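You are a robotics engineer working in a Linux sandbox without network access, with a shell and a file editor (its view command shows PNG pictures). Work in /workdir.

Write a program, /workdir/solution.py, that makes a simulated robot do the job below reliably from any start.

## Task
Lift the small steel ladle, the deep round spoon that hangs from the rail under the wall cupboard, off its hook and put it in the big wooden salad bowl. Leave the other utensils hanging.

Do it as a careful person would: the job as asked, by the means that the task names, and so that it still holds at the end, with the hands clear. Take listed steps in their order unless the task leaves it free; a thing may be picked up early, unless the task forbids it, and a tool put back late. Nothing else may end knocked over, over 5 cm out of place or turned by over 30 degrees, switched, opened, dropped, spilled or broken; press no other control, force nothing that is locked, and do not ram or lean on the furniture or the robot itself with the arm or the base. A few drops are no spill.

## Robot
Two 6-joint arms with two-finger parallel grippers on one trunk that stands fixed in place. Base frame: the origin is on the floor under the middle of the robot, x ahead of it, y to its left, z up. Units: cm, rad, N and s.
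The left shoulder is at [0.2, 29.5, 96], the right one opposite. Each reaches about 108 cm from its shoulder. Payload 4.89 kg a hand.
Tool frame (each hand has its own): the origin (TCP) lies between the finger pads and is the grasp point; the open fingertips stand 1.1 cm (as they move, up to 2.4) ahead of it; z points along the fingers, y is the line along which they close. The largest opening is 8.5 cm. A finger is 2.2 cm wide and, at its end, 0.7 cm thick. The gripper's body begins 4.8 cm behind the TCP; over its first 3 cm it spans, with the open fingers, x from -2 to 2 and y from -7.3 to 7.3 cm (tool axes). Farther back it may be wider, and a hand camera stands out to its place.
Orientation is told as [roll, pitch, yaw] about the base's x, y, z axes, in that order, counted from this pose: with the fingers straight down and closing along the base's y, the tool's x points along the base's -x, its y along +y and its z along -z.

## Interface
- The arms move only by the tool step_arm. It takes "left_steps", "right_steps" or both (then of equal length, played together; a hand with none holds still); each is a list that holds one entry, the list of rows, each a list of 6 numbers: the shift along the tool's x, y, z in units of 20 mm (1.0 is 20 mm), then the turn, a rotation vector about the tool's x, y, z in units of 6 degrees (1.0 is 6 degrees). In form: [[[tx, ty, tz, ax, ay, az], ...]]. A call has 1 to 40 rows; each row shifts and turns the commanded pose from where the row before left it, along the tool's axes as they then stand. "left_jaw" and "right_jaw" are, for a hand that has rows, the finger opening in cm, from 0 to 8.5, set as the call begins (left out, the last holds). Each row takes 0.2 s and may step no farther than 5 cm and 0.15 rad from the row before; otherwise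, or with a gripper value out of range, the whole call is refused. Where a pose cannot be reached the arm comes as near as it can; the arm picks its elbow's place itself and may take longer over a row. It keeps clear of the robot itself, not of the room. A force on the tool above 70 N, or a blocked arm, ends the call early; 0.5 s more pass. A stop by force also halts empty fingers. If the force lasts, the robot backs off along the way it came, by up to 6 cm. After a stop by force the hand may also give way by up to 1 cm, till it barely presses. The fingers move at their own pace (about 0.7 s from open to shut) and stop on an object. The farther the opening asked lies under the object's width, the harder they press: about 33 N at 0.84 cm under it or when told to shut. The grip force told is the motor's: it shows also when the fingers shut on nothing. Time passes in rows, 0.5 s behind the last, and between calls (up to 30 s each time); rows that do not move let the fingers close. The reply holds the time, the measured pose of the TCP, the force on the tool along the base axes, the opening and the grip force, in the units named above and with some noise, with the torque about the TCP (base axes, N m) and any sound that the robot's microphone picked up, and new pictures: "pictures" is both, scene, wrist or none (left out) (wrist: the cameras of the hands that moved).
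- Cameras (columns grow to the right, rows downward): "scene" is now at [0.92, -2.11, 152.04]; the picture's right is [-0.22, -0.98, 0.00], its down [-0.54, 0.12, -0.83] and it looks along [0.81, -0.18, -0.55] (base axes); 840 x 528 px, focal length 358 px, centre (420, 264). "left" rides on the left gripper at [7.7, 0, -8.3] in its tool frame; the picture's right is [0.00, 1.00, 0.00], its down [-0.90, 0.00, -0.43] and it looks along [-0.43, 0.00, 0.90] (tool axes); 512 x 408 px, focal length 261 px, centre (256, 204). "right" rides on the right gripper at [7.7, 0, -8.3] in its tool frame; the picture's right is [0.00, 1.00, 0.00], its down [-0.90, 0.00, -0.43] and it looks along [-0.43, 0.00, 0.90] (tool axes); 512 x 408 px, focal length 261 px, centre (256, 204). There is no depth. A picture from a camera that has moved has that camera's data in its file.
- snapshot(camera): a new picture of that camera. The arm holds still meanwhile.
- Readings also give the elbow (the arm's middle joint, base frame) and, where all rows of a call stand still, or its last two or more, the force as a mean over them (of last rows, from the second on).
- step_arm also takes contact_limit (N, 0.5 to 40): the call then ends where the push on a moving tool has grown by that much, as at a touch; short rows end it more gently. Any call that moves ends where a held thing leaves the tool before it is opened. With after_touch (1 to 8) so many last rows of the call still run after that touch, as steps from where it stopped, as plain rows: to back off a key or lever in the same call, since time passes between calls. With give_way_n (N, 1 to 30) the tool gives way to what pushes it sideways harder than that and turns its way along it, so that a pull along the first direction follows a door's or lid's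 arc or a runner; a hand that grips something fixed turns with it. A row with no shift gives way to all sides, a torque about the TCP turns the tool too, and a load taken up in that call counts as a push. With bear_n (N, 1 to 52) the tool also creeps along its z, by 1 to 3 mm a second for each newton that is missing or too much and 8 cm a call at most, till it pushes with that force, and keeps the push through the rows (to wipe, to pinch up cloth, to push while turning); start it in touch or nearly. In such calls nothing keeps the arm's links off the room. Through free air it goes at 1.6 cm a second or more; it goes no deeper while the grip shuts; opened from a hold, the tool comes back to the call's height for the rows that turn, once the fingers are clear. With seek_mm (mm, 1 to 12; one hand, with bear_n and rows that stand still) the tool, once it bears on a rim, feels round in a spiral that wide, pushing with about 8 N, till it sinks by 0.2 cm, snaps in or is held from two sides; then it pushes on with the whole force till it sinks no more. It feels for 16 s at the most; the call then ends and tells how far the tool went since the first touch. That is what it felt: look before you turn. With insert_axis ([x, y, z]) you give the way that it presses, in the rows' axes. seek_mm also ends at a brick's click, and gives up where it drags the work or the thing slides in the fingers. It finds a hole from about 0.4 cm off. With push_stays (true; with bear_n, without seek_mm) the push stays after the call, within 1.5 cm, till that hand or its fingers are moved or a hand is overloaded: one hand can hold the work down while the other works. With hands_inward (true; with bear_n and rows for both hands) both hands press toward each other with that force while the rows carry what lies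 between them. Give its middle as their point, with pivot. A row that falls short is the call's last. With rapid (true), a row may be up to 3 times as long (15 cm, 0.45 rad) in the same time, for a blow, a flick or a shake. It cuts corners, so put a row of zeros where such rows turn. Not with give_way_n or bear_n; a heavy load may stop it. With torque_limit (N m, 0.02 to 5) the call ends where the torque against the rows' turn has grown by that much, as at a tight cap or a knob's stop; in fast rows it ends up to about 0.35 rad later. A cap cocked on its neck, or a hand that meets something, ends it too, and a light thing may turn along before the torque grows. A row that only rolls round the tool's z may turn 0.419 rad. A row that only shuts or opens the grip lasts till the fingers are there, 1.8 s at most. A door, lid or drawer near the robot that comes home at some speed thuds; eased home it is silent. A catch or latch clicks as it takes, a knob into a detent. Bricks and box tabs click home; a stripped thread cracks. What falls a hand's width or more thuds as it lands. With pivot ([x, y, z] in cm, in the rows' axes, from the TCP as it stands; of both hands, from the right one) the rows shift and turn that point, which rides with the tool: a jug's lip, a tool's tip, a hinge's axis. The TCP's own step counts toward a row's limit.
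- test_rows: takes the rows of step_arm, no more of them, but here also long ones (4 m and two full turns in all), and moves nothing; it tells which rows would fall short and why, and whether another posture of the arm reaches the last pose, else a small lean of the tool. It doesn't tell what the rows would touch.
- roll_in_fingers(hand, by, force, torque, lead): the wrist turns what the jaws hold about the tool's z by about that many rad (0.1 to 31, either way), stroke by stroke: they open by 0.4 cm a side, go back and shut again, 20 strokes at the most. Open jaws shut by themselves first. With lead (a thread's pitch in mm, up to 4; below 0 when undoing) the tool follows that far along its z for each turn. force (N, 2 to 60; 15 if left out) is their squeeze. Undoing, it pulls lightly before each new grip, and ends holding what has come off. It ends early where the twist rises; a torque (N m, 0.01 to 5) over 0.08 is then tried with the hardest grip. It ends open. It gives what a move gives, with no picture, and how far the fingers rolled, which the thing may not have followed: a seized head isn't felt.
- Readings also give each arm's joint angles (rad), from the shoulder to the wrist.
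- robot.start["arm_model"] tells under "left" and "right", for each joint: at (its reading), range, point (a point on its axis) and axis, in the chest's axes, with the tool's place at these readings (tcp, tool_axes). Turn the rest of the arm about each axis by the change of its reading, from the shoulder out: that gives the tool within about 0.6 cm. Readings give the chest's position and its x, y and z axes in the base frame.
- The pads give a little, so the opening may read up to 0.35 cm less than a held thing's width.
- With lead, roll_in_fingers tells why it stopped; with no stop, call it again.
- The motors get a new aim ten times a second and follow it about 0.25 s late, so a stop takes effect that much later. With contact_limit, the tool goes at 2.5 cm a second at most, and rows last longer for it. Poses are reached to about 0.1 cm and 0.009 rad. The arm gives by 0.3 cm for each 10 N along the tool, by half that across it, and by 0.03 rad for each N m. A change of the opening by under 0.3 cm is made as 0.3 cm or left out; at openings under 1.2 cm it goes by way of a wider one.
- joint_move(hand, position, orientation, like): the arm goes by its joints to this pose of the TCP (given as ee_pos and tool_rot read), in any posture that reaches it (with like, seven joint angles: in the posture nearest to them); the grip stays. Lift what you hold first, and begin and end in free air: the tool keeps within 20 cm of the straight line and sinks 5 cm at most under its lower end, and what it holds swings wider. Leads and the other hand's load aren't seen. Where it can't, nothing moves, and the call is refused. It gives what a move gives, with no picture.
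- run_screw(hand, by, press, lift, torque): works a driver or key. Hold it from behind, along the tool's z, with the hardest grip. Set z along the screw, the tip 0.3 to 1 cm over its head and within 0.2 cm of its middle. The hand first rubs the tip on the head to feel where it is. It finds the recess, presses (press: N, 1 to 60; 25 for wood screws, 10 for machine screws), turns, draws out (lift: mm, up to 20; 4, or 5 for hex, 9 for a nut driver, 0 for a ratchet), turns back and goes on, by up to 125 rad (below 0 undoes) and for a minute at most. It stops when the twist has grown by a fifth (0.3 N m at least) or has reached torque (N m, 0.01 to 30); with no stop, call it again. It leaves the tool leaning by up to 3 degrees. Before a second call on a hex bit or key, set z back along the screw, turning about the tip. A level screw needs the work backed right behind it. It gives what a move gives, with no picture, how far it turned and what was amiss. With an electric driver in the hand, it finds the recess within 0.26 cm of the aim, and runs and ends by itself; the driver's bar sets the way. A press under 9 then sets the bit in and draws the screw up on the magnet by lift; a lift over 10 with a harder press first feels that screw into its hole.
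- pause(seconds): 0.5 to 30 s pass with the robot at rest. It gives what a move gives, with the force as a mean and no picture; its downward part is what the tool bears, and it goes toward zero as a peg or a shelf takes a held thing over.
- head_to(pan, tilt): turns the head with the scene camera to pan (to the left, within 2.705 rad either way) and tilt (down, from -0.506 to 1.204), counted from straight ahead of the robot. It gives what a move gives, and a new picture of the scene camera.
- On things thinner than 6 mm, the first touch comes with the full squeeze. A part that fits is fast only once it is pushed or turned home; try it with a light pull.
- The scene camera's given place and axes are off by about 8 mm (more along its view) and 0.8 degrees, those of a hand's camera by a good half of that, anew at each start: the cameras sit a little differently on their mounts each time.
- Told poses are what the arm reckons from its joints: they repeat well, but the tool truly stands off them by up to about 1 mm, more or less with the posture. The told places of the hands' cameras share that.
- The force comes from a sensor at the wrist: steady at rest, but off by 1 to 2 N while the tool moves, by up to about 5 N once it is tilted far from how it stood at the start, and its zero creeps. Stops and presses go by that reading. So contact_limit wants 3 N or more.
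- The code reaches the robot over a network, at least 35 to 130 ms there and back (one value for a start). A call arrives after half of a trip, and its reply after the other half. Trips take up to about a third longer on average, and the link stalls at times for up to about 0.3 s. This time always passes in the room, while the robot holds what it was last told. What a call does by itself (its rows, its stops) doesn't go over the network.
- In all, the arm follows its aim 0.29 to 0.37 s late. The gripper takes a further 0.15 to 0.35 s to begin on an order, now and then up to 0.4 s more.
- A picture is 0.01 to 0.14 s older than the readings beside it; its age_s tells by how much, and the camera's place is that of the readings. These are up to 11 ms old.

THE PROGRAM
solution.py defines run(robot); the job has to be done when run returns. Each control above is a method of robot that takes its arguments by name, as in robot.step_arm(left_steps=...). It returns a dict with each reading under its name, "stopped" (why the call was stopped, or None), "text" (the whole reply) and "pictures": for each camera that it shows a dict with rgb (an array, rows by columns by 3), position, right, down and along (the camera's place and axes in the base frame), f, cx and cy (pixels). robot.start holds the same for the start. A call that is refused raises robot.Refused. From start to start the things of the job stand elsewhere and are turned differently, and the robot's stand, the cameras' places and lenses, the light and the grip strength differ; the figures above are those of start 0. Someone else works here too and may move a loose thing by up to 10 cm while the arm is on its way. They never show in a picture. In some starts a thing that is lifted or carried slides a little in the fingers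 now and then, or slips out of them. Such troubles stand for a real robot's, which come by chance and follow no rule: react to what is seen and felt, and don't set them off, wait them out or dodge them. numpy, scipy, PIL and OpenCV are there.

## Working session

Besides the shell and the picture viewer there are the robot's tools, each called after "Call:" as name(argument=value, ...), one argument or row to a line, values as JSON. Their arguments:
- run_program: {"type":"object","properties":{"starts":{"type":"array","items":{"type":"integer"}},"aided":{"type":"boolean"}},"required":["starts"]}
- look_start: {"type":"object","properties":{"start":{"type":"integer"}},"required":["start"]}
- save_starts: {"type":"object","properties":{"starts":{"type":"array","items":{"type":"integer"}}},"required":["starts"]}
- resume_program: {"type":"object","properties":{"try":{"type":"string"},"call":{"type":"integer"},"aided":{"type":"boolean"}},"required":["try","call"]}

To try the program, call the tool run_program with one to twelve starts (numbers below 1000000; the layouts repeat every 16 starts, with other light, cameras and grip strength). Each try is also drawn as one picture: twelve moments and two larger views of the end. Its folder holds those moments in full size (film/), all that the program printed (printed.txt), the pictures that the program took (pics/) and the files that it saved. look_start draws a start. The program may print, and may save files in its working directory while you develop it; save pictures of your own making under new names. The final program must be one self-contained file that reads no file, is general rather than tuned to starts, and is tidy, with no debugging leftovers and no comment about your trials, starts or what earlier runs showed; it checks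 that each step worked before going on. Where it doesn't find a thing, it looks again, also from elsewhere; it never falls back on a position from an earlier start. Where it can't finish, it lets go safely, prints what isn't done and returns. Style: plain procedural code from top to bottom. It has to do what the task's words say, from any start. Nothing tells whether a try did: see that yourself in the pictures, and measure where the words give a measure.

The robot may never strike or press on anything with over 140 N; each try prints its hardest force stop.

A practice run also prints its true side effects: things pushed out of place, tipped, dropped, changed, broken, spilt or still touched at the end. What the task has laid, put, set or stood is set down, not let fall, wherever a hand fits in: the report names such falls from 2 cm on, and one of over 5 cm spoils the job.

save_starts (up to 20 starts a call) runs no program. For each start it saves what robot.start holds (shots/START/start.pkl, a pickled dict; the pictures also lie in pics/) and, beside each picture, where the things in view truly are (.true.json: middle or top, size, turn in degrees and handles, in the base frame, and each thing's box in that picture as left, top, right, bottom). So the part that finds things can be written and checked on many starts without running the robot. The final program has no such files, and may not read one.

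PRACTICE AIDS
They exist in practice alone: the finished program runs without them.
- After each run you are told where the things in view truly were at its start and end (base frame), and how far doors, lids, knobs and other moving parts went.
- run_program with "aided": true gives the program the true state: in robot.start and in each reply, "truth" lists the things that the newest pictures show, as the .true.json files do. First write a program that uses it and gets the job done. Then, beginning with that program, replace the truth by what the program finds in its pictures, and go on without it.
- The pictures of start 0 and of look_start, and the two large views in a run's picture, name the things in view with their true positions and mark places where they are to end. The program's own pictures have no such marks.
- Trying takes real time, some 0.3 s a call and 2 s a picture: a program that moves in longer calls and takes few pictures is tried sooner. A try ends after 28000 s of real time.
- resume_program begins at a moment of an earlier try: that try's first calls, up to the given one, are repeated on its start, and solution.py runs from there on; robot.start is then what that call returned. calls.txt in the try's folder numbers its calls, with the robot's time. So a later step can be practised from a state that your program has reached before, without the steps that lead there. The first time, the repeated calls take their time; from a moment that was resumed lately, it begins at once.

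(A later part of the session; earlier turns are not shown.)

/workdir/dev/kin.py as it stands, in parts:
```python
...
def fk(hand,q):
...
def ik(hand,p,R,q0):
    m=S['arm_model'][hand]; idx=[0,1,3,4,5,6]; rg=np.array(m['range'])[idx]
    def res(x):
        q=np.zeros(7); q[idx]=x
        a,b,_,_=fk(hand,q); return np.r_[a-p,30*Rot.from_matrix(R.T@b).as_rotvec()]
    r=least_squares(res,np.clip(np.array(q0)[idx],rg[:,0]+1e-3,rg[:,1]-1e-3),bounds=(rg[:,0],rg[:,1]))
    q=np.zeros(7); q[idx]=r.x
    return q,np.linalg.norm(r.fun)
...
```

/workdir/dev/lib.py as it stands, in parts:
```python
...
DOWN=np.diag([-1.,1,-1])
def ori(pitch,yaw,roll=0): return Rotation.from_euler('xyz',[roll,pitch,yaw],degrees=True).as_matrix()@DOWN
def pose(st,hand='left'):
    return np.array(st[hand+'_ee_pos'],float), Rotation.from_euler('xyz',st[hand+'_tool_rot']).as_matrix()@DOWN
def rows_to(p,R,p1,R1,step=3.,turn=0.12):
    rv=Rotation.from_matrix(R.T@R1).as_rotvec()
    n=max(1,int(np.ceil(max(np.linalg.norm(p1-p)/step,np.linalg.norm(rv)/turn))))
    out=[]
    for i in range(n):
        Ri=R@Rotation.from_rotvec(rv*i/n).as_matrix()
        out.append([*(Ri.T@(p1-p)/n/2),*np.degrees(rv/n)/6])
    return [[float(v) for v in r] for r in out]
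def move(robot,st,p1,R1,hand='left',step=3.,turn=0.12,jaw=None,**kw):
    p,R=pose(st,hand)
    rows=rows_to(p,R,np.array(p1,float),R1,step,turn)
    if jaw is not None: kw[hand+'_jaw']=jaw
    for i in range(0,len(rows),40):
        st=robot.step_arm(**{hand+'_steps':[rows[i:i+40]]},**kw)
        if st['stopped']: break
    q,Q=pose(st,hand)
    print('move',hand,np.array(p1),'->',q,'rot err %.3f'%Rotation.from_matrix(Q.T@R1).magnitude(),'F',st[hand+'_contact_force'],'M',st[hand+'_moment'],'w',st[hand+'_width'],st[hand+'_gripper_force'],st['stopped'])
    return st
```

View /workdir/dev/z.png

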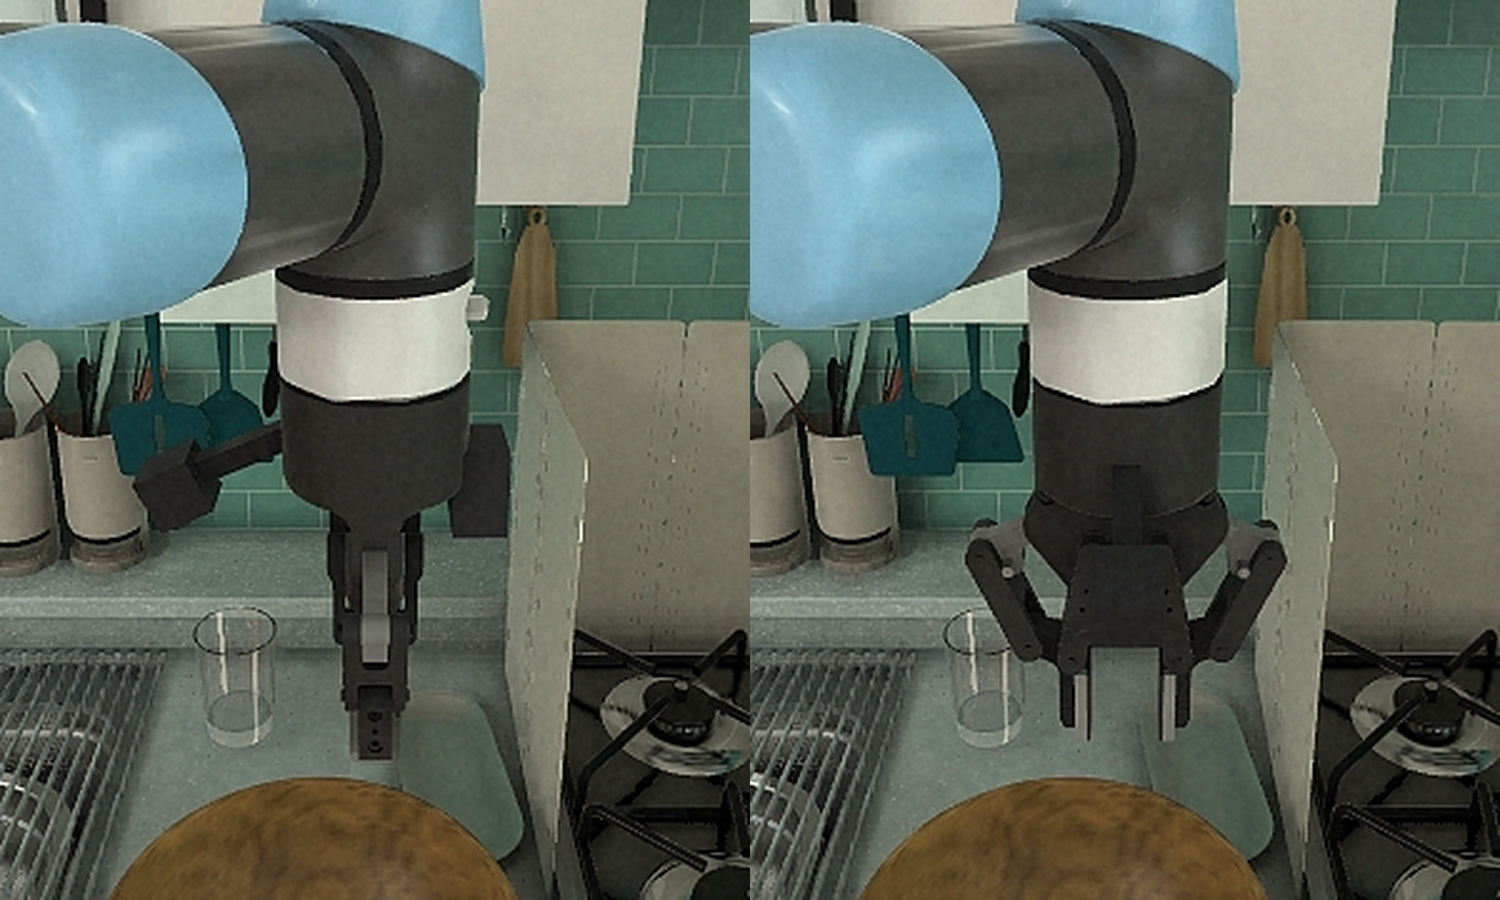

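View /workdir/runs/005_start4/film.png

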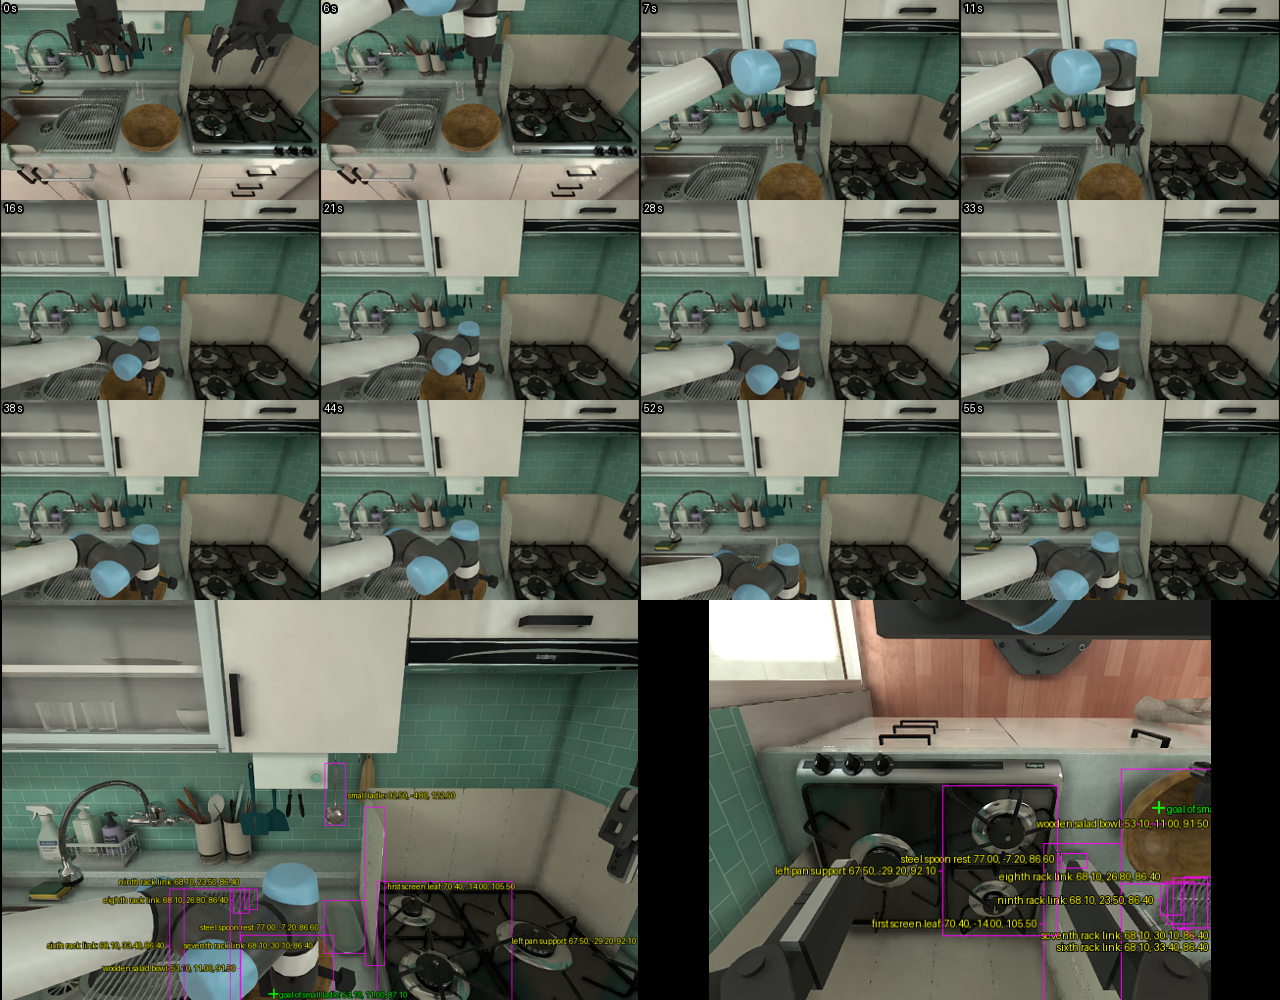

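```bash
cd /workdir; cat > dev/e4.py <<'EOF'
def tr(st,name):
    t=[t for t in st['truth'] if t['name']==name]
    return np.array(t[0]['centre']) if t else None
def show(st):
    for t in st.get('truth',[]):
        if t['name'] in('small ladle','wooden salad bowl'): LOG.append((st['time'],t))
    print('T',st['time'],[(t['name'][:6],t['centre'],t['yaw'],t['tilt']) for t in st.get('truth',[]) if t['name'] in('small ladle','wooden salad bowl')],flush=True)
LOG=[]
def run(robot):
    st=robot.start
    L=tr(st,'small ladle'); B=tr(st,'wooden salad bowl')
    st=move(robot,st,[28,-42,135],DOWN,'right')
    st=move(robot,st,[34,38,128],DOWN)
    st=robot.head_to(pan=0.05,tilt=0.52); show(st)
    G=L+[1.1,0,-1.2]
    for yaw in (0,-4,-8,-12,-16):
        R=ori(-93,yaw)
        p,Q=pose(st)
        t=robot.test_rows(left_steps=[rows_to(p,Q,G+[.5,0,2.],R,5,.15)])
        print(yaw,{k:v for k,v in t.items() if k not in('pictures','truth')})
        from_sh=np.linalg.norm((G-24.2*R[:,2])[:2]-[6,42])
        if from_sh<79.3: break
    z=R[:,2]; X=np.array([1.,0,0])
    st=move(robot,st,[48,22,124],ori(-40,yaw))
    st=move(robot,st,G-27*X,R,pictures='wrist')
    st=move(robot,st,G-14*X,R,pictures='wrist')
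    st=move(robot,st,G-6*X,R,jaw=4,pictures='wrist')
    st=move(robot,st,G,R,step=1,pictures='wrist'); show(st)
    st=move(robot,st,G,R,jaw=0,pictures='wrist'); show(st)
    st=move(robot,st,G+[0,0,.5],R,step=.3,contact_limit=8)
    st=move(robot,st,G+[-2.1,0,2.3],R,step=.3,contact_limit=8)
    st=move(robot,st,G+[-4,0,2.3],R,step=.5,contact_limit=8,pictures='both'); show(st)
    st=move(robot,st,G+[-10,-.5,-3],R,step=1.5)
    st=move(robot,st,G+[-24,0,-4],R,step=2,pictures='both'); show(st)
    R=ori(-22,yaw)
    st=move(robot,st,[B[0]+3,B[1],112],R,step=2,pictures='both'); show(st)
    B=tr(st,'wooden salad bowl')
    h=R[:,1]; h=np.array([h[1],-h[0],0])
    st=move(robot,st,B+2.8*h+[0,0,7],R,step=2,pictures='both'); show(st)
    B=tr(st,'wooden salad bowl')
    st=move(robot,st,B+2.8*h+[0,0,4],R,step=2)
    st=move(robot,st,B+2.8*h+[0,0,-3],R,step=.3,contact_limit=3,pictures='wrist'); show(st)
    p,_=pose(st)
    st=move(robot,st,p,R,jaw=3,pictures='wrist'); show(st)
    st=move(robot,st,p+[0,0,22],R,step=2,pictures='wrist'); show(st)
    st=move(robot,st,[34,38,128],DOWN,pictures='scene'); show(st)
EOF
cat dev/lib.py dev/e4.py > solution.py
```

```text
(no output)
```

Call:
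run_program(
  starts=[0,1,2],
  aided=true,
)

```text
start 0: the program ran to its end; ended at 47 s after 26 calls; force stops 0; side effects: none; picture: runs/006_start0/film.png
truly, at the start (base frame, cm): small ladle middle [97.5, -4.8, 122.6], turned -90.0 degrees; wooden salad bowl middle [54.6, 4.0, 91.5], turned -90.0 degrees
truly, at the end (base frame, cm): small ladle middle [57.6, 3.0, 92.0], turned -108.0 degrees; wooden salad bowl middle [54.6, 4.0, 91.5], turned -90.0 degrees
truly, parts that move: paper towel box door turns from 0 (shut) to 100 (open) degrees: 0 at the start, 0 to 0 on the way, 0 at the end; first screen leaf turns from 0 (shut) to 165 (open) degrees: 0 at the start, 0 to 0 on the way, 0 at the end; second screen leaf turns from 0 (shut) to 85 (open) degrees: 0 at the start, 0 to 0 on the way, 0 at the end; silicone tipped tongs arm turns from 0 (shut) to 12 (open) degrees: -0 at the start, -0 to -0 on the way, -0 at the end; third screen leaf turns from 0 (shut) to 165 (open) degrees: -0 at the start, -0 to -0 on the way, -0 at the end; ninth rack link turns from 0 (shut) to 85 (open) degrees: -0 at the start, -0 to -0 on the way, -0 at the end; eighth rack link turns from 0 (shut) to 85 (open) degrees: -0 at the start, -0 to -0 on the way, -0 at the end; seventh rack link turns from 0 (shut) to 85 (open) degrees: 0 at the start, 0 to 0 on the way, 0 at the end
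4, -4.9, 122.6], -93.0, 42), ('wooden', [54.6, 4.0, 91.5], -90.0, 0)]
move left [ 98.6  -4.8 121.9] -> [ 98.57  -4.87 121.85] rot err 0.007 F [0.6, 2.0, -0.4] M [-0.05, 0.0, -0.33] w 0.77 33.2 None
move left [ 96.5  -4.8 123.7] -> [ 96.54  -4.73 123.77] rot err 0.006 F [0.5, 1.7, -0.1] M [-0.05, 0.03, -0.27] w 0.77 32.9 None
move left [ 94.6  -4.8 123.7] -> [ 94.55  -4.82 123.73] rot err 0.008 F [1.1, 1.4, -0.6] M [-0.07, -0.04, -0.25] w 0.77 33.2 None
T 25.2 [('small ', [93.4, -5.0, 125.0], -93.0, 42), ('wooden', [54.6, 4.0, 91.5], -90.0, 0)]
move left [ 88.6  -5.3 118.4] -> [ 88.6   -5.29 118.43] rot err 0.004 F [0.2, 2.1, -0.1] M [-0.04, 0.06, -0.31] w 0.73 32.6 None
move left [ 74.6  -4.8 117.4] -> [ 74.66  -4.67 117.4 ] rot err 0.008 F [0.9, 1.8, -0.7] M [-0.08, -0.05, -0.29] w 0.73 33.8 None
T 29.4 [('small ', [73.4, -5.2, 118.7], -84.0, 42), ('wooden', [54.6, 4.0, 91.5], -90.0, 0)]
move left [ 57.6   4.  112. ] -> [ 57.51   3.95 112.01] rot err 0.001 F [-0.2, 0.3, -1.2] M [-0.06, -0.1, 0.02] w 0.48 30.1 None
T 32.4 [('small ', [58.4, 1.6, 112.1], -41.0, 65), ('wooden', [54.6, 4.0, 91.5], -90.0, 0)]
move left [57.29  3.23 98.5 ] -> [57.33  3.16 98.58] rot err 0.001 F [-0.9, 0.6, -0.2] M [-0.09, -0.13, 0.02] w 0.48 29.3 None
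T 34.5 [('small ', [58.3, 0.8, 98.7], -41.0, 64), ('wooden', [54.6, 4.0, 91.5], -90.0, 0)]
move left [57.29  3.23 95.5 ] -> [57.25  3.29 95.4 ] rot err 0.001 F [-0.9, 0.4, -0.5] M [-0.07, -0.15, 0.03] w 0.48 30.1 None
move left [57.29  3.23 88.5 ] -> [57.22  3.25 92.06] rot err 0.006 F [-0.5, 1.1, -1.2] M [-0.16, -0.12, 0.0] w 0.44 29.6 stopped in row 14 (left hand): the force on the tool changed by as much as was asked; the commanded pose now lies on the row's line, as far along as the tool got
T 39.0 [('small ', [57.8, 1.1, 92.8], -58.0, 47), ('wooden', [54.6, 4.0, 91.5], -90.0, 0)]
move left [57.22  3.25 92.06] -> [57.23  3.24 92.07] rot err 0.003 F [-0.4, 0.6, -0.6] M [-0.11, -0.09, 0.01] w 2.99 0.2 None
T 40.5 [('small ', [57.6, 3.0, 92.0], -108.0, 22), ('wooden', [54.6, 4.0, 91.5], -90.0, 0)]
move left [ 57.22   3.25 114.06] -> [ 57.39   3.22 114.11] rot err 0.004 F [-0.7, 0.7, -1.0] M [-0.12, -0.16, -0.02] w 2.99 0.1 None
T 43.4 [('small ', [57.6, 3.0, 92.0], -108.0, 22), ('wooden', [54.6, 4.0, 91.5], -90.0, 0)]
move left [ 34  38 128] -> [ 33.97  37.87 128.12] rot err 0.007 F [-1.5, 0.7, 0.0] M [-0.08, -0.22, -0.02] w 2.99 0.1 None
T 47.1 [('small ', [57.6, 3.0, 92.0], -108.0, 22), ('wooden', [54.6, 4.0, 91.5], -90.0, 0)]

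start 1: the program ran to its end; ended at 48 s after 22 calls; force stops 0; side effects: none; picture: runs/006_start1/film.png
truly, at the start (base frame, cm): small ladle middle [87.5, 0.2, 122.6], turned -90.0 degrees; wooden salad bowl middle [47.0, 9.0, 91.5], turned -90.0 degrees; first screen leaf middle [65.4, -9.0, 105.5], turned to 0.0 degrees (shut 0.0, open 165.0); paper towel box door middle [72.6, 12.0, 134.3], turned to 0.0 degrees (shut 0.0, open 100.0)
truly, at the end (base frame, cm): small ladle middle [50.3, 8.8, 92.1], turned -89.0 degrees; wooden salad bowl middle [47.0, 9.0, 91.5], turned -90.0 degrees
truly, parts that move: first screen leaf turns from 0 (shut) to 165 (open) degrees: 0 at the start, 0 to 0 on the way, 0 at the end; paper towel box door turns from 0 (shut) to 100 (open) degrees: 0 at the start, 0 to 0 on the way, 0 at the end; ninth rack link turns from 0 (shut) to 85 (open) degrees: -0 at the start, -0 to -0 on the way, -0 at the end; eighth rack link turns from 0 (shut) to 85 (open) degrees: -0 at the start, -0 to -0 on the way, -0 at the end; silicone tipped tongs arm turns from 0 (shut) to 12 (open) degrees: -0 at the start, -0 to -0 on the way, -0 at the end; seventh rack link turns from 0 (shut) to 85 (open) degrees: 0 at the start, 0 to 0 on the way, 0 at the end; sixth rack link turns from 0 (shut) to 85 (open) degrees: -0 at the start, -0 to -0 on the way, -0 at the end; second screen leaf turns from 0 (shut) to 85 (open) degrees: 0 at the start, 0 to 0 on the way, 0 at the end
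0.8 24.9 None
T 19.3 [('small ', [87.5, 0.2, 122.6], -88.0, 42), ('wooden', [47.0, 9.0, 91.5], -90.0, 0)]
move left [ 88.6   0.2 121.9] -> [ 88.54   0.16 121.91] rot err 0.004 F [-1.4, 2.0, -1.2] M [0.07, -0.04, -0.34] w 0.8 24.3 None
move left [ 86.5   0.2 123.7] -> [ 86.62   0.11 123.7 ] rot err 0.002 F [-1.0, 2.2, -1.9] M [0.08, -0.13, -0.36] w 0.8 24.4 None
move left [ 84.6   0.2 123.7] -> [ 84.6    0.26 123.72] rot err 0.005 F [-0.5, 1.4, -1.1] M [0.08, -0.04, -0.26] w 0.8 24.7 None
T 25.0 [('small ', [83.4, 0.2, 124.9], -88.0, 42), ('wooden', [47.0, 9.0, 91.5], -90.0, 0)]
move left [ 78.6  -0.3 118.4] -> [ 78.58  -0.31 118.41] rot err 0.008 F [-0.7, 1.1, -1.2] M [0.07, -0.04, -0.2] w 0.8 24.8 None
move left [ 64.6   0.2 117.4] -> [ 64.64   0.21 117.38] rot err 0.003 F [-0.5, 1.9, -1.6] M [0.09, -0.1, -0.32] w 0.8 24.8 None
T 29.4 [('small ', [63.5, 0.1, 118.6], -88.0, 42), ('wooden', [47.0, 9.0, 91.5], -90.0, 0)]
move left [ 50.   9. 112.] -> [ 49.94   9.1  112.03] rot err 0.003 F [0.2, -0.2, -0.9] M [0.06, -0.01, -0.01] w 0.8 24.9 None
T 32.4 [('small ', [50.8, 9.0, 113.5], -89.0, 29), ('wooden', [47.0, 9.0, 91.5], -90.0, 0)]
move left [49.8  9.  98.5] -> [49.77  8.92 98.62] rot err 0.007 F [0.5, 0.7, -0.6] M [-0.09, 0.06, -0.02] w 0.8 24.9 None
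T 34.6 [('small ', [50.6, 8.8, 100.1], -89.0, 29), ('wooden', [47.0, 9.0, 91.5], -90.0, 0)]
move left [49.8  9.  95.5] -> [49.82  8.99 95.45] rot err 0.008 F [-0.4, -0.1, -0.5] M [0.0, -0.06, 0.02] w 0.8 24.7 None
move left [49.8  9.  88.5] -> [49.79  8.94 90.74] rot err 0.002 F [-0.9, 0.1, 0.3] M [-0.03, -0.04, 0.02] w 0.8 24.6 stopped in row 18 (left hand): the force on the tool changed by as much as was asked; the commanded pose now lies on the row's line, as far along as the tool got
T 40.1 [('small ', [50.3, 8.8, 92.1], -89.0, 21), ('wooden', [47.0, 9.0, 91.5], -90.0, 0)]
move left [49.79  8.94 90.74] -> [49.79  8.94 90.74] rot err 0.002 F [0.1, 0.2, 0.3] M [-0.04, 0.05, 0.01] w 3.04 0.0 None
T 41.7 [('small ', [50.3, 8.8, 92.1], -89.0, 21), ('wooden', [47.0, 9.0, 91.5], -90.0, 0)]
move left [ 49.79   8.94 112.74] -> [ 49.78   9.03 112.73] rot err 0.002 F [-0.3, 0.0, 0.4] M [0.01, 0.0, 0.0] w 3.04 0.1 None
T 44.7 [('small ', [50.3, 8.8, 92.1], -89.0, 21), ('wooden', [47.0, 9.0, 91.5], -90.0, 0)]
move left [ 34  38 128] -> [ 34.05  38.05 127.79] rot err 0.010 F [0.3, 0.3, 0.0] M [-0.05, 0.08, 0.02] w 3.04 0.1 None
T 48.2 [('small ', [50.3, 8.8, 92.1], -89.0, 21), ('wooden', [47.0, 9.0, 91.5], -90.0, 0)]

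start 2: the program ran to its end; ended at 49 s after 26 calls; force stops 0; side effects: none; picture: runs/006_start2/film.png
truly, at the start (base frame, cm): small ladle middle [97.5, -4.8, 122.6], turned -90.0 degrees; wooden salad bowl middle [56.2, 12.9, 91.5], turned -87.0 degrees
truly, at the end (base frame, cm): small ladle middle [59.2, 12.1, 92.0], turned -106.0 degrees; wooden salad bowl middle [56.2, 12.9, 91.5], turned -87.0 degrees
truly, parts that move: paper towel box door turns from 0 (shut) to 100 (open) degrees: 0 at the start, 0 to 0 on the way, 0 at the end; first screen leaf turns from 0 (shut) to 165 (open) degrees: 0 at the start, 0 to 0 on the way, 0 at the end; second screen leaf turns from 0 (shut) to 85 (open) degrees: 0 at the start, 0 to 0 on the way, 0 at the end; silicone tipped tongs arm turns from 0 (shut) to 12 (open) degrees: -0 at the start, -0 to -0 on the way, -0 at the end; third screen leaf turns from 0 (shut) to 165 (open) degrees: -0 at the start, -0 to -0 on the way, -0 at the end; ninth rack link turns from 0 (shut) to 85 (open) degrees: -0 at the start, -0 to -0 on the way, -0 at the end; eighth rack link turns from 0 (shut) to 85 (open) degrees: -0 at the start, -0 to -0 on the way, -0 at the end; seventh rack link turns from 0 (shut) to 85 (open) degrees: 0 at the start, 0 to 0 on the way, 0 at the end
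('small ', [97.4, -5.1, 122.6], -92.0, 42), ('wooden', [56.2, 12.9, 91.5], -87.0, 0)]
move left [ 98.6  -4.8 121.9] -> [ 98.62  -4.77 121.89] rot err 0.005 F [4.2, -2.5, -0.4] M [0.13, 0.08, 0.25] w 0.77 44.7 None
move left [ 96.5  -4.8 123.7] -> [ 96.52  -4.81 123.77] rot err 0.006 F [4.6, -2.7, -0.1] M [0.15, 0.11, 0.26] w 0.77 45.0 None
move left [ 94.6  -4.8 123.7] -> [ 94.58  -4.77 123.71] rot err 0.005 F [4.7, -2.3, 0.6] M [0.18, 0.19, 0.21] w 0.77 44.9 None
T 26.1 [('small ', [93.4, -5.3, 124.9], -86.0, 41), ('wooden', [56.2, 12.9, 91.5], -87.0, 0)]
move left [ 88.6  -5.3 118.4] -> [ 88.61  -5.4  118.35] rot err 0.010 F [4.7, -2.5, 0.3] M [0.14, 0.16, 0.22] w 0.77 44.2 None
move left [ 74.6  -4.8 117.4] -> [ 74.59  -4.85 117.34] rot err 0.007 F [4.6, -2.2, 0.0] M [0.15, 0.14, 0.19] w 0.77 44.8 None
T 30.4 [('small ', [73.4, -5.4, 118.6], -85.0, 41), ('wooden', [56.2, 12.9, 91.5], -87.0, 0)]
move left [ 59.2  12.9 112. ] -> [ 59.2   12.86 112.  ] rot err 0.006 F [1.3, -0.2, -0.9] M [0.04, 0.14, 0.0] w 0.48 41.2 None
T 33.8 [('small ', [60.1, 10.4, 111.9], -36.0, 65), ('wooden', [56.2, 12.9, 91.5], -87.0, 0)]
move left [58.89 12.13 98.5 ] -> [58.88 12.2  98.41] rot err 0.007 F [1.4, -0.3, 0.0] M [0.06, 0.22, 0.04] w 0.48 41.7 None
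T 36.0 [('small ', [59.8, 9.7, 98.3], -35.0, 65), ('wooden', [56.2, 12.9, 91.5], -87.0, 0)]
move left [58.89 12.13 95.5 ] -> [58.96 12.14 95.61] rot err 0.006 F [1.2, -0.2, 0.0] M [0.07, 0.21, 0.02] w 0.48 41.7 None
move left [58.89 12.13 88.5 ] -> [58.85 12.17 92.29] rot err 0.006 F [0.9, 0.0, 0.2] M [0.04, 0.16, 0.01] w 0.44 41.8 stopped in row 13 (left hand): the force on the tool changed by as much as was asked; the commanded pose now lies on the row's line, as far along as the tool got
T 40.4 [('small ', [59.4, 9.9, 92.9], -59.0, 47), ('wooden', [56.2, 12.9, 91.5], -87.0, 0)]
move left [58.85 12.17 92.29] -> [58.9  12.14 92.28] rot err 0.010 F [1.0, -0.1, 0.6] M [0.04, 0.18, 0.01] w 2.99 0.1 None
T 42.0 [('small ', [59.2, 12.1, 92.0], -106.0, 23), ('wooden', [56.2, 12.9, 91.5], -87.0, 0)]
move left [ 58.85  12.17 114.29] -> [ 58.86  12.11 114.34] rot err 0.004 F [1.3, -0.4, -0.4] M [0.06, 0.18, 0.01] w 2.99 0.0 None
T 45.2 [('small ', [59.2, 12.1, 92.0], -106.0, 23), ('wooden', [56.2, 12.9, 91.5], -87.0, 0)]
move left [ 34  38 128] -> [ 33.98  37.95 127.82] rot err 0.006 F [0.3, -0.4, -0.1] M [0.03, 0.04, 0.01] w 2.99 0.1 None
T 48.7 [('small ', [59.2, 12.1, 92.0], -106.0, 23), ('wooden', [56.2, 12.9, 91.5], -87.0, 0)]
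```

```bash
cd /workdir; grep -v '^move\|^T ' runs/006_start0/printed.txt | cut -c1-500; cat > dev/t.py <<'EOF'
from kin import *
for x in (98.0,98.6):
  for z in (120.6,121.4):
    for pitch in (-95,-90,-85,-80):
        out=[]
        for yaw in (0,-3,-5,-7,-9,-11):
            q,e=ik('left',np.array([x,-4.8,z]),ori(0,pitch,yaw),[0.5,0.8,0,1,2.0,1.57,0])
            out.append('%5.2f'%(q[3] if e<0.01 else -e))
        print(x,z,pitch,*out)
for pitch in(-100,-95,-90,-85):
  for yaw in (0,5):
    q,e=ik('right',np.array([98.6,-4.8,121.4]),ori(0,pitch,yaw),[0.33,0.8,0,.5,0,-1.9,3.0])
    _,_,P,_=fk('right',q); print(pitch,yaw,q,e,P[3],P[4])
EOF
cd dev; python3 t.py
```

```text
0 {'stopped': None, 'text': 'left hand would fall short: row 16 (row 16: joint 3 at its end (1 is at the shoulder); short by 2.4 cm and 0.052 rad; no clear posture reaches the last pose from here)', 'left hand would fall short': 'row 16 (row 16: joint 3 at its end (1 is at the shoulder); short by 2.4 cm and 0.052 rad; no clear posture reaches the last pose from here)'}
-4 {'stopped': None, 'text': 'left hand would fall short: row 16 (row 16: joint 3 at its end (1 is at the shoulder); short by 1.6 cm and 0.035 rad; no clear posture reaches the last pose from here)', 'left hand would fall short': 'row 16 (row 16: joint 3 at its end (1 is at the shoulder); short by 1.6 cm and 0.035 rad; no clear posture reaches the last pose from here)'}
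-8 {'stopped': None, 'text': 'left hand would fall short: row 16 (row 16: joint 3 at its end (1 is at the shoulder); short by 0.9 cm and 0.017 rad; no clear posture reaches the last pose from here)', 'left hand would fall short': 'row 16 (row 16: joint 3 at its end (1 is at the shoulder); short by 0.9 cm and 0.017 rad; no clear posture reaches the last pose from here)'}
-12 {'stopped': None, 'text': 'left hand would fall short: row 16 (row 16: joint 3 at its end (1 is at the shoulder); short by 0.4 cm and 0.0 rad; no clear posture reaches the last pose from here)', 'left hand would fall short': 'row 16 (row 16: joint 3 at its end (1 is at the shoulder); short by 0.4 cm and 0.0 rad; no clear posture reaches the last pose from here)'}
-16 {'stopped': None, 'text': 'every row is in reach', 'every row is in reach': ''}
98.0 120.6 -95 -1.38 -0.78 -0.40 -0.05  0.18  0.25
98.0 120.6 -90 -0.80 -0.20  0.14  0.24  0.30  0.35
98.0 120.6 -85 -0.40  0.15  0.25  0.31  0.36  0.40
98.0 120.6 -80 -0.21  0.20  0.28  0.33  0.38  0.41
98.0 121.4 -95 -1.49 -0.89 -0.51 -0.16  0.14  0.23
98.0 121.4 -90 -0.93 -0.33  0.08  0.21  0.28  0.33
98.0 121.4 -85 -0.55  0.07  0.21  0.28  0.34  0.38
98.0 121.4 -80 -0.38  0.14  0.24  0.30  0.35  0.39
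98.6 120.6 -95 -1.81 -1.22 -0.85 -0.50 -0.18  0.11
98.6 120.6 -90 -1.24 -0.65 -0.28  0.09  0.21  0.27
98.6 120.6 -85 -0.85 -0.27  0.11  0.22  0.28  0.33
98.6 120.6 -80 -0.66 -0.10  0.17  0.25  0.30  0.35
98.6 121.4 -95 -1.92 -1.33 -0.96 -0.62 -0.30  0.03
98.6 121.4 -90 -1.37 -0.78 -0.41 -0.07  0.17  0.24
98.6 121.4 -85 -1.00 -0.42 -0.06  0.18  0.25  0.31
98.6 121.4 -80 -0.83 -0.28  0.09  0.21  0.27  0.32
-100 0 [ 0.33  1.08  0.    0.21 -0.08 -1.89  3.05] 0.8209961766864631 [ 41.28 -29.37 116.07] [ 77.01 -17.33 126.81]
-100 5 [ 0.3   1.01  0.    0.35 -0.02 -1.78  3.05] 1.464126979987933 [ 40.18 -30.7  118.61] [ 76.81 -19.37 126.78]
-95 0 [ 0.32  1.15  0.    0.03 -0.27 -1.89  3.05] 1.790781920899156 [ 42.52 -29.03 113.47] [ 76.92 -17.5  128.32]
-95 5 [ 0.3   1.14  0.    0.03 -0.29 -1.78  3.05] 2.0080793855987817 [ 42.7  -29.92 113.74] [ 77.26 -19.23 128.83]
-90 0 [ 0.32  1.13  0.    0.03 -0.35 -1.87  3.05] 3.108530611374834 [ 42.33 -29.29 114.05] [ 76.58 -18.   129.43]
-90 5 [ 0.29  1.12  0.    0.03 -0.37 -1.77  3.05] 2.8821546519369727 [ 42.5  -30.21 114.33] [ 76.89 -19.77 129.98]
-85 0 [ 0.31  1.12  0.    0.03 -0.42 -1.86  3.05] 4.534228700573624 [ 42.17 -29.59 114.56] [ 76.29 -18.57 130.44]
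-85 5 [ 0.29  1.11  0.    0.03 -0.45 -1.75  3.05] 4.074949131690913 [ 42.33 -30.5  114.85] [ 76.58 -20.35 130.99]
```

```bash
cd /workdir; python3 - <<'EOF'
s=open('dev/lib.py').read()
s=s.replace("    print('move',","    log(st);print(file=open('log.txt','a'),*('move',").replace("st['stopped'])\n    return st","st['stopped']))\n    return st")
s+='''
LOG=[]
def log(st):
    LOG.append({k:v for k,v in st.items() if k not in('pictures','text')})
    pickle.dump(LOG,open('log.pkl','wb'))
'''
open('dev/lib.py','w').write(s)
EOF
cat > dev/e5.py <<'EOF'
def tr(st,name):
    t=[t for t in st['truth'] if t['name']==name]
    return np.array(t[0]['centre']) if t else None
def show(st):
    p,R=pose(st)
    t=[t for t in st['truth'] if t['name']=='small ladle']
    if t:
        t=t[0]; print('%.0f w%.2f'%(st['time'],st['left_width']),np.round(R.T@(t['centre']-p),1),int(t['yaw']),t['tilt'],end='|')
def run(robot):
    st=robot.start
    L=tr(st,'small ladle'); B=tr(st,'wooden salad bowl')
    st=move(robot,st,[28,-42,135],DOWN,'right')
    st=move(robot,st,[34,38,128],DOWN)
    st=robot.head_to(pan=0.05,tilt=0.52); log(st)
    G=L+[0.9,0,-1.6]
    for yaw in (0,-3,-5,-7,-9,-11):
        R=ori(-90,yaw)
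        p,Q=pose(st)
        t=robot.test_rows(left_steps=[rows_to(p,Q,G+[.2,0,.5],R,5,.15)])
        if 'every row is in reach' in t: break
    print('yaw',yaw)
    z=R[:,2]; X=np.array([1.,0,0])
    st=move(robot,st,[48,22,124],ori(-40,yaw))
    st=move(robot,st,G-27*X,R,pictures='wrist')
    st=move(robot,st,G-14*X,R,pictures='wrist')
    st=move(robot,st,G-6*X,R,jaw=4,pictures='wrist')
    st=move(robot,st,G,R,step=1,pictures='wrist')
    st=move(robot,st,G,R,jaw=0,pictures='wrist'); show(st)
    st=move(robot,st,G+[0,0,.5],R,step=.3,contact_limit=8)
    st=move(robot,st,G+[-2.1,0,2.3],R,step=.3,contact_limit=8)
    st=move(robot,st,G+[-4,0,2.3],R,step=.5,contact_limit=8,pictures='both'); show(st)
    st=move(robot,st,G+[-10,-.5,-3],R,step=1.5)
    st=move(robot,st,G+[-24,0,-4],R,step=2,pictures='both'); show(st)
    R=ori(-25,yaw)
    st=move(robot,st,[B[0]+3,B[1],112],R,step=2,pictures='both'); show(st)
    B=tr(st,'wooden salad bowl')
    h=R[:,1]; h=np.array([h[1],-h[0],0])
    st=move(robot,st,B+1.5*h+[0,0,7],R,step=2,pictures='both')
    B=tr(st,'wooden salad bowl')
    st=move(robot,st,B+1.5*h+[0,0,3],R,step=2)
    st=move(robot,st,B+1.5*h+[0,0,-3],R,step=.3,contact_limit=3,pictures='wrist'); show(st)
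    p,_=pose(st)
    st=move(robot,st,p,R,jaw=3,pictures='wrist'); show(st)
    st=move(robot,st,p+[0,0,22],R,step=2,pictures='wrist')
    st=move(robot,st,[34,38,128],DOWN,pictures='scene')
EOF
cat dev/lib.py dev/e5.py > solution.py
```

```text
(no output)
```

Call:
run_program(
  starts=[16,18,3,5,6,7,8,9],
  aided=true,
)

```text
start 16: the program ran to its end; ended at 47 s after 25 calls; force stops 0; side effects: none; picture: runs/007_start16/film.png
truly, at the start (base frame, cm): small ladle middle [97.5, -4.8, 122.6], turned -90.0 degrees; wooden salad bowl middle [54.6, 4.0, 91.5], turned -90.0 degrees
truly, at the end (base frame, cm): small ladle middle [57.3, 3.5, 91.7], turned -94.0 degrees; wooden salad bowl middle [54.6, 4.0, 91.5], turned -90.0 degrees
truly, parts that move: paper towel box door turns from 0 (shut) to 100 (open) degrees: 0 at the start, 0 to 0 on the way, 0 at the end; first screen leaf turns from 0 (shut) to 165 (open) degrees: 0 at the start, 0 to 0 on the way, 0 at the end; second screen leaf turns from 0 (shut) to 85 (open) degrees: 0 at the start, 0 to 0 on the way, 0 at the end; silicone tipped tongs arm turns from 0 (shut) to 12 (open) degrees: -0 at the start, -0 to -0 on the way, -0 at the end; third screen leaf turns from 0 (shut) to 165 (open) degrees: -0 at the start, -0 to -0 on the way, -0 at the end; ninth rack link turns from 0 (shut) to 85 (open) degrees: -0 at the start, -0 to -0 on the way, -0 at the end; eighth rack link turns from 0 (shut) to 85 (open) degrees: -0 at the start, -0 to -0 on the way, -0 at the end; seventh rack link turns from 0 (shut) to 85 (open) degrees: 0 at the start, 0 to 0 on the way, 0 at the end
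yaw -7
19 w0.76 [-1.6 -0.2 -0.9] -92 42|24 w0.76 [-1.7 -0.2 -0.9] -92 42|29 w0.76 [-1.6 -0.2 -0.9] -92 42|31 w0.76 [-1.6 -0.2 -0.9] -94 23|39 w0.76 [-1.7 -0.3 -1. ] -94 26|40 w3.00 [-1.7 -0.2 -0.7] -94 26|

start 18: the program ran to its end; ended at 47 s after 25 calls; force stops 0; side effects: none; picture: runs/007_start18/film.png
truly, at the start (base frame, cm): small ladle middle [97.5, -4.8, 122.6], turned -90.0 degrees; wooden salad bowl middle [56.2, 12.9, 91.5], turned -87.0 degrees
truly, at the end (base frame, cm): small ladle middle [58.9, 12.8, 91.6], turned -93.0 degrees; wooden salad bowl middle [56.2, 12.9, 91.5], turned -87.0 degrees
truly, parts that move: paper towel box door turns from 0 (shut) to 100 (open) degrees: 0 at the start, 0 to 0 on the way, 0 at the end; first screen leaf turns from 0 (shut) to 165 (open) degrees: 0 at the start, 0 to 0 on the way, 0 at the end; second screen leaf turns from 0 (shut) to 85 (open) degrees: 0 at the start, 0 to 0 on the way, 0 at the end; silicone tipped tongs arm turns from 0 (shut) to 12 (open) degrees: -0 at the start, -0 to -0 on the way, -0 at the end; third screen leaf turns from 0 (shut) to 165 (open) degrees: -0 at the start, -0 to -0 on the way, -0 at the end; ninth rack link turns from 0 (shut) to 85 (open) degrees: -0 at the start, -0 to -0 on the way, -0 at the end; eighth rack link turns from 0 (shut) to 85 (open) degrees: -0 at the start, -0 to -0 on the way, -0 at the end; seventh rack link turns from 0 (shut) to 85 (open) degrees: 0 at the start, 0 to 0 on the way, 0 at the end
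yaw -7
19 w0.77 [-1.6 -0.1 -0.9] -88 42|24 w0.77 [-1.6 -0.1 -1. ] -89 43|28 w0.77 [-1.6 -0.2 -1. ] -88 42|32 w0.77 [-1.5 -0.2 -1. ] -92 23|39 w0.77 [-1.6 -0.3 -1. ] -92 28|40 w3.04 [-1.6  0.1 -0.6] -93 27|

start 3: the program ran to its end; ended at 45 s after 22 calls; force stops 0; side effects: none; picture: runs/007_start3/film.png
truly, at the start (base frame, cm): small ladle middle [92.5, 0.2, 122.6], turned -90.0 degrees; wooden salad bowl middle [51.2, 9.0, 91.5], turned -90.0 degrees; paper towel box door middle [77.6, 11.9, 134.3], turned to 0.0 degrees (shut 0.0, open 100.0)
truly, at the end (base frame, cm): small ladle middle [53.8, 9.0, 91.6], turned -90.0 degrees; wooden salad bowl middle [51.2, 9.0, 91.5], turned -90.0 degrees
truly, parts that move: paper towel box door turns from 0 (shut) to 100 (open) degrees: 0 at the start, 0 to 0 on the way, 0 at the end; first screen leaf turns from 0 (shut) to 165 (open) degrees: 0 at the start, 0 to 0 on the way, 0 at the end; ninth rack link turns from 0 (shut) to 85 (open) degrees: -0 at the start, -0 to -0 on the way, -0 at the end; eighth rack link turns from 0 (shut) to 85 (open) degrees: -0 at the start, -0 to -0 on the way, -0 at the end; seventh rack link turns from 0 (shut) to 85 (open) degrees: 0 at the start, 0 to 0 on the way, 0 at the end; second screen leaf turns from 0 (shut) to 85 (open) degrees: 0 at the start, 0 to 0 on the way, 0 at the end; silicone tipped tongs arm turns from 0 (shut) to 12 (open) degrees: -0 at the start, -0 to -0 on the way, -0 at the end; third screen leaf turns from 0 (shut) to 165 (open) degrees: -0 at the start, -0 to -0 on the way, -0 at the end
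yaw 0
18 w0.78 [-1.6  0.  -1. ] -90 42|23 w0.78 [-1.5  0.1 -1. ] -90 43|27 w0.78 [-1.6  0.  -1. ] -90 42|30 w0.78 [-1.5  0.  -1. ] -90 23|37 w0.78 [-1.7 -0.  -0.9] -90 27|38 w3.01 [-1.6 -0.  -0.6] -90 27|

start 5: the program ran to its end; ended at 47 s after 22 calls; force stops 0; side effects: none; picture: runs/007_start5/film.png
truly, at the start (base frame, cm): small ladle middle [92.5, 0.2, 122.6], turned -90.0 degrees; wooden salad bowl middle [51.3, 9.0, 91.5], turned -90.0 degrees; paper towel box door middle [77.6, 11.9, 134.3], turned to 0.0 degrees (shut 0.0, open 100.0); first screen leaf middle [70.4, -9.0, 105.5], turned to 0.0 degrees (shut 0.0, open 165.0)
truly, at the end (base frame, cm): small ladle middle [54.1, 9.0, 91.8], turned -93.0 degrees; wooden salad bowl middle [51.3, 9.0, 91.5], turned -90.0 degrees
truly, parts that move: paper towel box door turns from 0 (shut) to 100 (open) degrees: 0 at the start, 0 to 0 on the way, 0 at the end; first screen leaf turns from 0 (shut) to 165 (open) degrees: 0 at the start, 0 to 0 on the way, 0 at the end; ninth rack link turns from 0 (shut) to 85 (open) degrees: -0 at the start, -0 to -0 on the way, -0 at the end; eighth rack link turns from 0 (shut) to 85 (open) degrees: -0 at the start, -0 to -0 on the way, -0 at the end; seventh rack link turns from 0 (shut) to 85 (open) degrees: 0 at the start, 0 to 0 on the way, 0 at the end; second screen leaf turns from 0 (shut) to 85 (open) degrees: 0 at the start, 0 to 0 on the way, 0 at the end; silicone tipped tongs arm turns from 0 (shut) to 12 (open) degrees: -0 at the start, -0 to -0 on the way, -0 at the end; third screen leaf turns from 0 (shut) to 165 (open) degrees: -0 at the start, -0 to -0 on the way, -0 at the end
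yaw 0
19 w0.76 [-1.6  0.  -0.8] -90 42|24 w0.76 [-1.5  0.1 -0.8] -90 43|28 w0.76 [-1.5  0.  -0.8] -90 42|31 w0.76 [-1.4  0.2 -0.9] -93 20|39 w0.76 [-1.5  0.3 -0.9] -93 22|40 w2.99 [-1.6 -0.1 -0.5] -93 25|

start 6: the program ran to its end; ended at 46 s after 22 calls; force stops 0; side effects: none; picture: runs/007_start6/film.png
truly, at the start (base frame, cm): small ladle middle [87.5, 0.2, 122.6], turned -90.0 degrees; wooden salad bowl middle [46.2, 9.0, 91.5], turned -90.0 degrees; paper towel box door middle [72.6, 11.9, 134.3], turned to 0.0 degrees (shut 0.0, open 100.0); first screen leaf middle [65.4, -9.0, 105.5], turned to 0.0 degrees (shut 0.0, open 165.0); paper towel middle [76.7, 11.5, 129.7], its own corners [[78.7, 19.0, 127.7], [78.4, 4.0, 127.7], [73.4, 4.0, 130.1], [73.4, 19.0, 130.1]], 74% lying open
truly, at the end (base frame, cm): small ladle middle [49.0, 9.2, 91.8], turned -92.0 degrees; wooden salad bowl middle [46.2, 9.0, 91.5], turned -90.0 degrees
truly, parts that move: paper towel box door turns from 0 (shut) to 100 (open) degrees: 0 at the start, 0 to 0 on the way, 0 at the end; first screen leaf turns from 0 (shut) to 165 (open) degrees: 0 at the start, 0 to 0 on the way, 0 at the end; ninth rack link turns from 0 (shut) to 85 (open) degrees: -0 at the start, -0 to -0 on the way, -0 at the end; eighth rack link turns from 0 (shut) to 85 (open) degrees: -0 at the start, -0 to -0 on the way, -0 at the end; silicone tipped tongs arm turns from 0 (shut) to 12 (open) degrees: -0 at the start, -0 to -0 on the way, -0 at the end; seventh rack link turns from 0 (shut) to 85 (open) degrees: 0 at the start, 0 to 0 on the way, 0 at the end; sixth rack link turns from 0 (shut) to 85 (open) degrees: -0 at the start, -0 to -0 on the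 way, -0 at the end; second screen leaf turns from 0 (shut) to 85 (open) degrees: 0 at the start, 0 to 0 on the way, 0 at the end
yaw 0
19 w0.76 [-1.7  0.  -0.9] -90 42|24 w0.76 [-1.7 -0.  -1. ] -90 42|28 w0.76 [-1.6 -0.  -1. ] -90 42|31 w0.76 [-1.6  0.1 -1. ] -92 21|38 w0.76 [-1.6  0.1 -1. ] -92 23|40 w2.99 [-1.7  0.2 -0.7] -92 25|

start 7: the program ran to its end; ended at 48 s after 22 calls; force stops 0; side effects: none; picture: runs/007_start7/film.png
truly, at the start (base frame, cm): small ladle middle [92.5, -4.8, 122.6], turned -90.0 degrees; wooden salad bowl middle [57.0, 8.1, 91.5], turned -90.0 degrees; first screen leaf middle [70.4, -14.0, 105.5], turned to 0.0 degrees (shut 0.0, open 165.0); paper towel box door middle [77.6, 6.9, 134.3], turned to 0.0 degrees (shut 0.0, open 100.0)
truly, at the end (base frame, cm): small ladle middle [59.8, 8.1, 91.7], turned -90.0 degrees; wooden salad bowl middle [57.0, 8.1, 91.5], turned -90.0 degrees
truly, parts that move: first screen leaf turns from 0 (shut) to 165 (open) degrees: 0 at the start, 0 to 0 on the way, 0 at the end; paper towel box door turns from 0 (shut) to 100 (open) degrees: 0 at the start, 0 to 0 on the way, 0 at the end; ninth rack link turns from 0 (shut) to 85 (open) degrees: -0 at the start, -0 to -0 on the way, -0 at the end; eighth rack link turns from 0 (shut) to 85 (open) degrees: -0 at the start, -0 to -0 on the way, -0 at the end; seventh rack link turns from 0 (shut) to 85 (open) degrees: 0 at the start, 0 to 0 on the way, 0 at the end; sixth rack link turns from 0 (shut) to 85 (open) degrees: -0 at the start, -0 to -0 on the way, -0 at the end; second screen leaf turns from 0 (shut) to 85 (open) degrees: 0 at the start, 0 to 0 on the way, 0 at the end; silicone tipped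 tongs arm turns from 0 (shut) to 12 (open) degrees: -0 at the start, -0 to -0 on the way, -0 at the end
yaw 0
20 w0.77 [-1.6  0.1 -0.9] -91 42|25 w0.77 [-1.5  0.  -1. ] -91 42|30 w0.77 [-1.5  0.  -0.9] -91 42|32 w0.77 [-1.5 -0.  -1. ] -91 22|40 w0.77 [-1.6  0.  -0.9] -90 26|42 w3.01 [-1.6  0.  -0.6] -90 26|

start 8: the program ran to its end; ended at 48 s after 22 calls; force stops 0; side effects: none; picture: runs/007_start8/film.png
truly, at the start (base frame, cm): small ladle middle [92.5, 0.2, 122.6], turned -90.0 degrees; wooden salad bowl middle [51.3, 12.5, 91.5], turned -176.0 degrees
truly, at the end (base frame, cm): small ladle middle [54.0, 12.5, 91.7], turned -91.0 degrees; wooden salad bowl middle [51.3, 12.5, 91.5], turned -176.0 degrees
truly, parts that move: paper towel box door turns from 0 (shut) to 100 (open) degrees: 0 at the start, 0 to 0 on the way, 0 at the end; first screen leaf turns from 0 (shut) to 165 (open) degrees: 0 at the start, 0 to 0 on the way, 0 at the end; ninth rack link turns from 0 (shut) to 85 (open) degrees: -0 at the start, -0 to -0 on the way, -0 at the end; eighth rack link turns from 0 (shut) to 85 (open) degrees: -0 at the start, -0 to -0 on the way, -0 at the end; seventh rack link turns from 0 (shut) to 85 (open) degrees: 0 at the start, 0 to 0 on the way, 0 at the end; second screen leaf turns from 0 (shut) to 85 (open) degrees: 0 at the start, 0 to 0 on the way, 0 at the end; silicone tipped tongs arm turns from 0 (shut) to 12 (open) degrees: -0 at the start, -0 to -0 on the way, -0 at the end; third screen leaf turns from 0 (shut) to 165 (open) degrees: -0 at the start, -0 to -0 on the way, -0 at the end
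yaw 0
19 w0.77 [-1.6  0.  -0.9] -90 43|25 w0.77 [-1.6 -0.  -0.9] -90 43|30 w0.77 [-1.6 -0.1 -0.9] -90 43|33 w0.77 [-1.6 -0.1 -1. ] -90 22|40 w0.77 [-1.6  0.  -0.9] -90 26|42 w3.04 [-1.7  0.  -0.6] -91 26|

start 9: the program ran to its end; ended at 46 s after 22 calls; force stops 0; side effects: none; picture: runs/007_start9/film.png
truly, at the start (base frame, cm): small ladle middle [92.5, -4.8, 122.6], turned -90.0 degrees; wooden salad bowl middle [52.1, 7.0, 91.5], turned 101.0 degrees; paper towel box door middle [77.6, 6.9, 134.3], turned to 0.0 degrees (shut 0.0, open 100.0); first screen leaf middle [70.4, -14.0, 105.5], turned to 0.0 degrees (shut 0.0, open 165.0)
truly, at the end (base frame, cm): small ladle middle [54.7, 7.0, 91.6], turned -91.0 degrees; wooden salad bowl middle [52.1, 7.0, 91.5], turned 101.0 degrees
truly, parts that move: paper towel box door turns from 0 (shut) to 100 (open) degrees: 0 at the start, 0 to 0 on the way, 0 at the end; first screen leaf turns from 0 (shut) to 165 (open) degrees: 0 at the start, 0 to 0 on the way, 0 at the end; ninth rack link turns from 0 (shut) to 85 (open) degrees: -0 at the start, -0 to -0 on the way, -0 at the end; eighth rack link turns from 0 (shut) to 85 (open) degrees: -0 at the start, -0 to -0 on the way, -0 at the end; seventh rack link turns from 0 (shut) to 85 (open) degrees: 0 at the start, 0 to 0 on the way, 0 at the end; sixth rack link turns from 0 (shut) to 85 (open) degrees: -0 at the start, -0 to -0 on the way, -0 at the end; second screen leaf turns from 0 (shut) to 85 (open) degrees: 0 at the start, 0 to 0 on the way, 0 at the end; silicone tipped tongs arm turns from 0 (shut) to 12 (open) degrees: -0 at the start, -0 to -0 on the way, -0 at the end
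yaw 0
19 w0.77 [-1.6 -0.1 -1. ] -91 42|24 w0.77 [-1.6 -0.  -1. ] -91 42|28 w0.77 [-1.6  0.  -0.9] -91 42|31 w0.77 [-1.6 -0.  -0.9] -91 23|38 w0.77 [-1.7  0.1 -0.9] -91 27|40 w3.05 [-1.7  0.  -0.9] -91 27|
```

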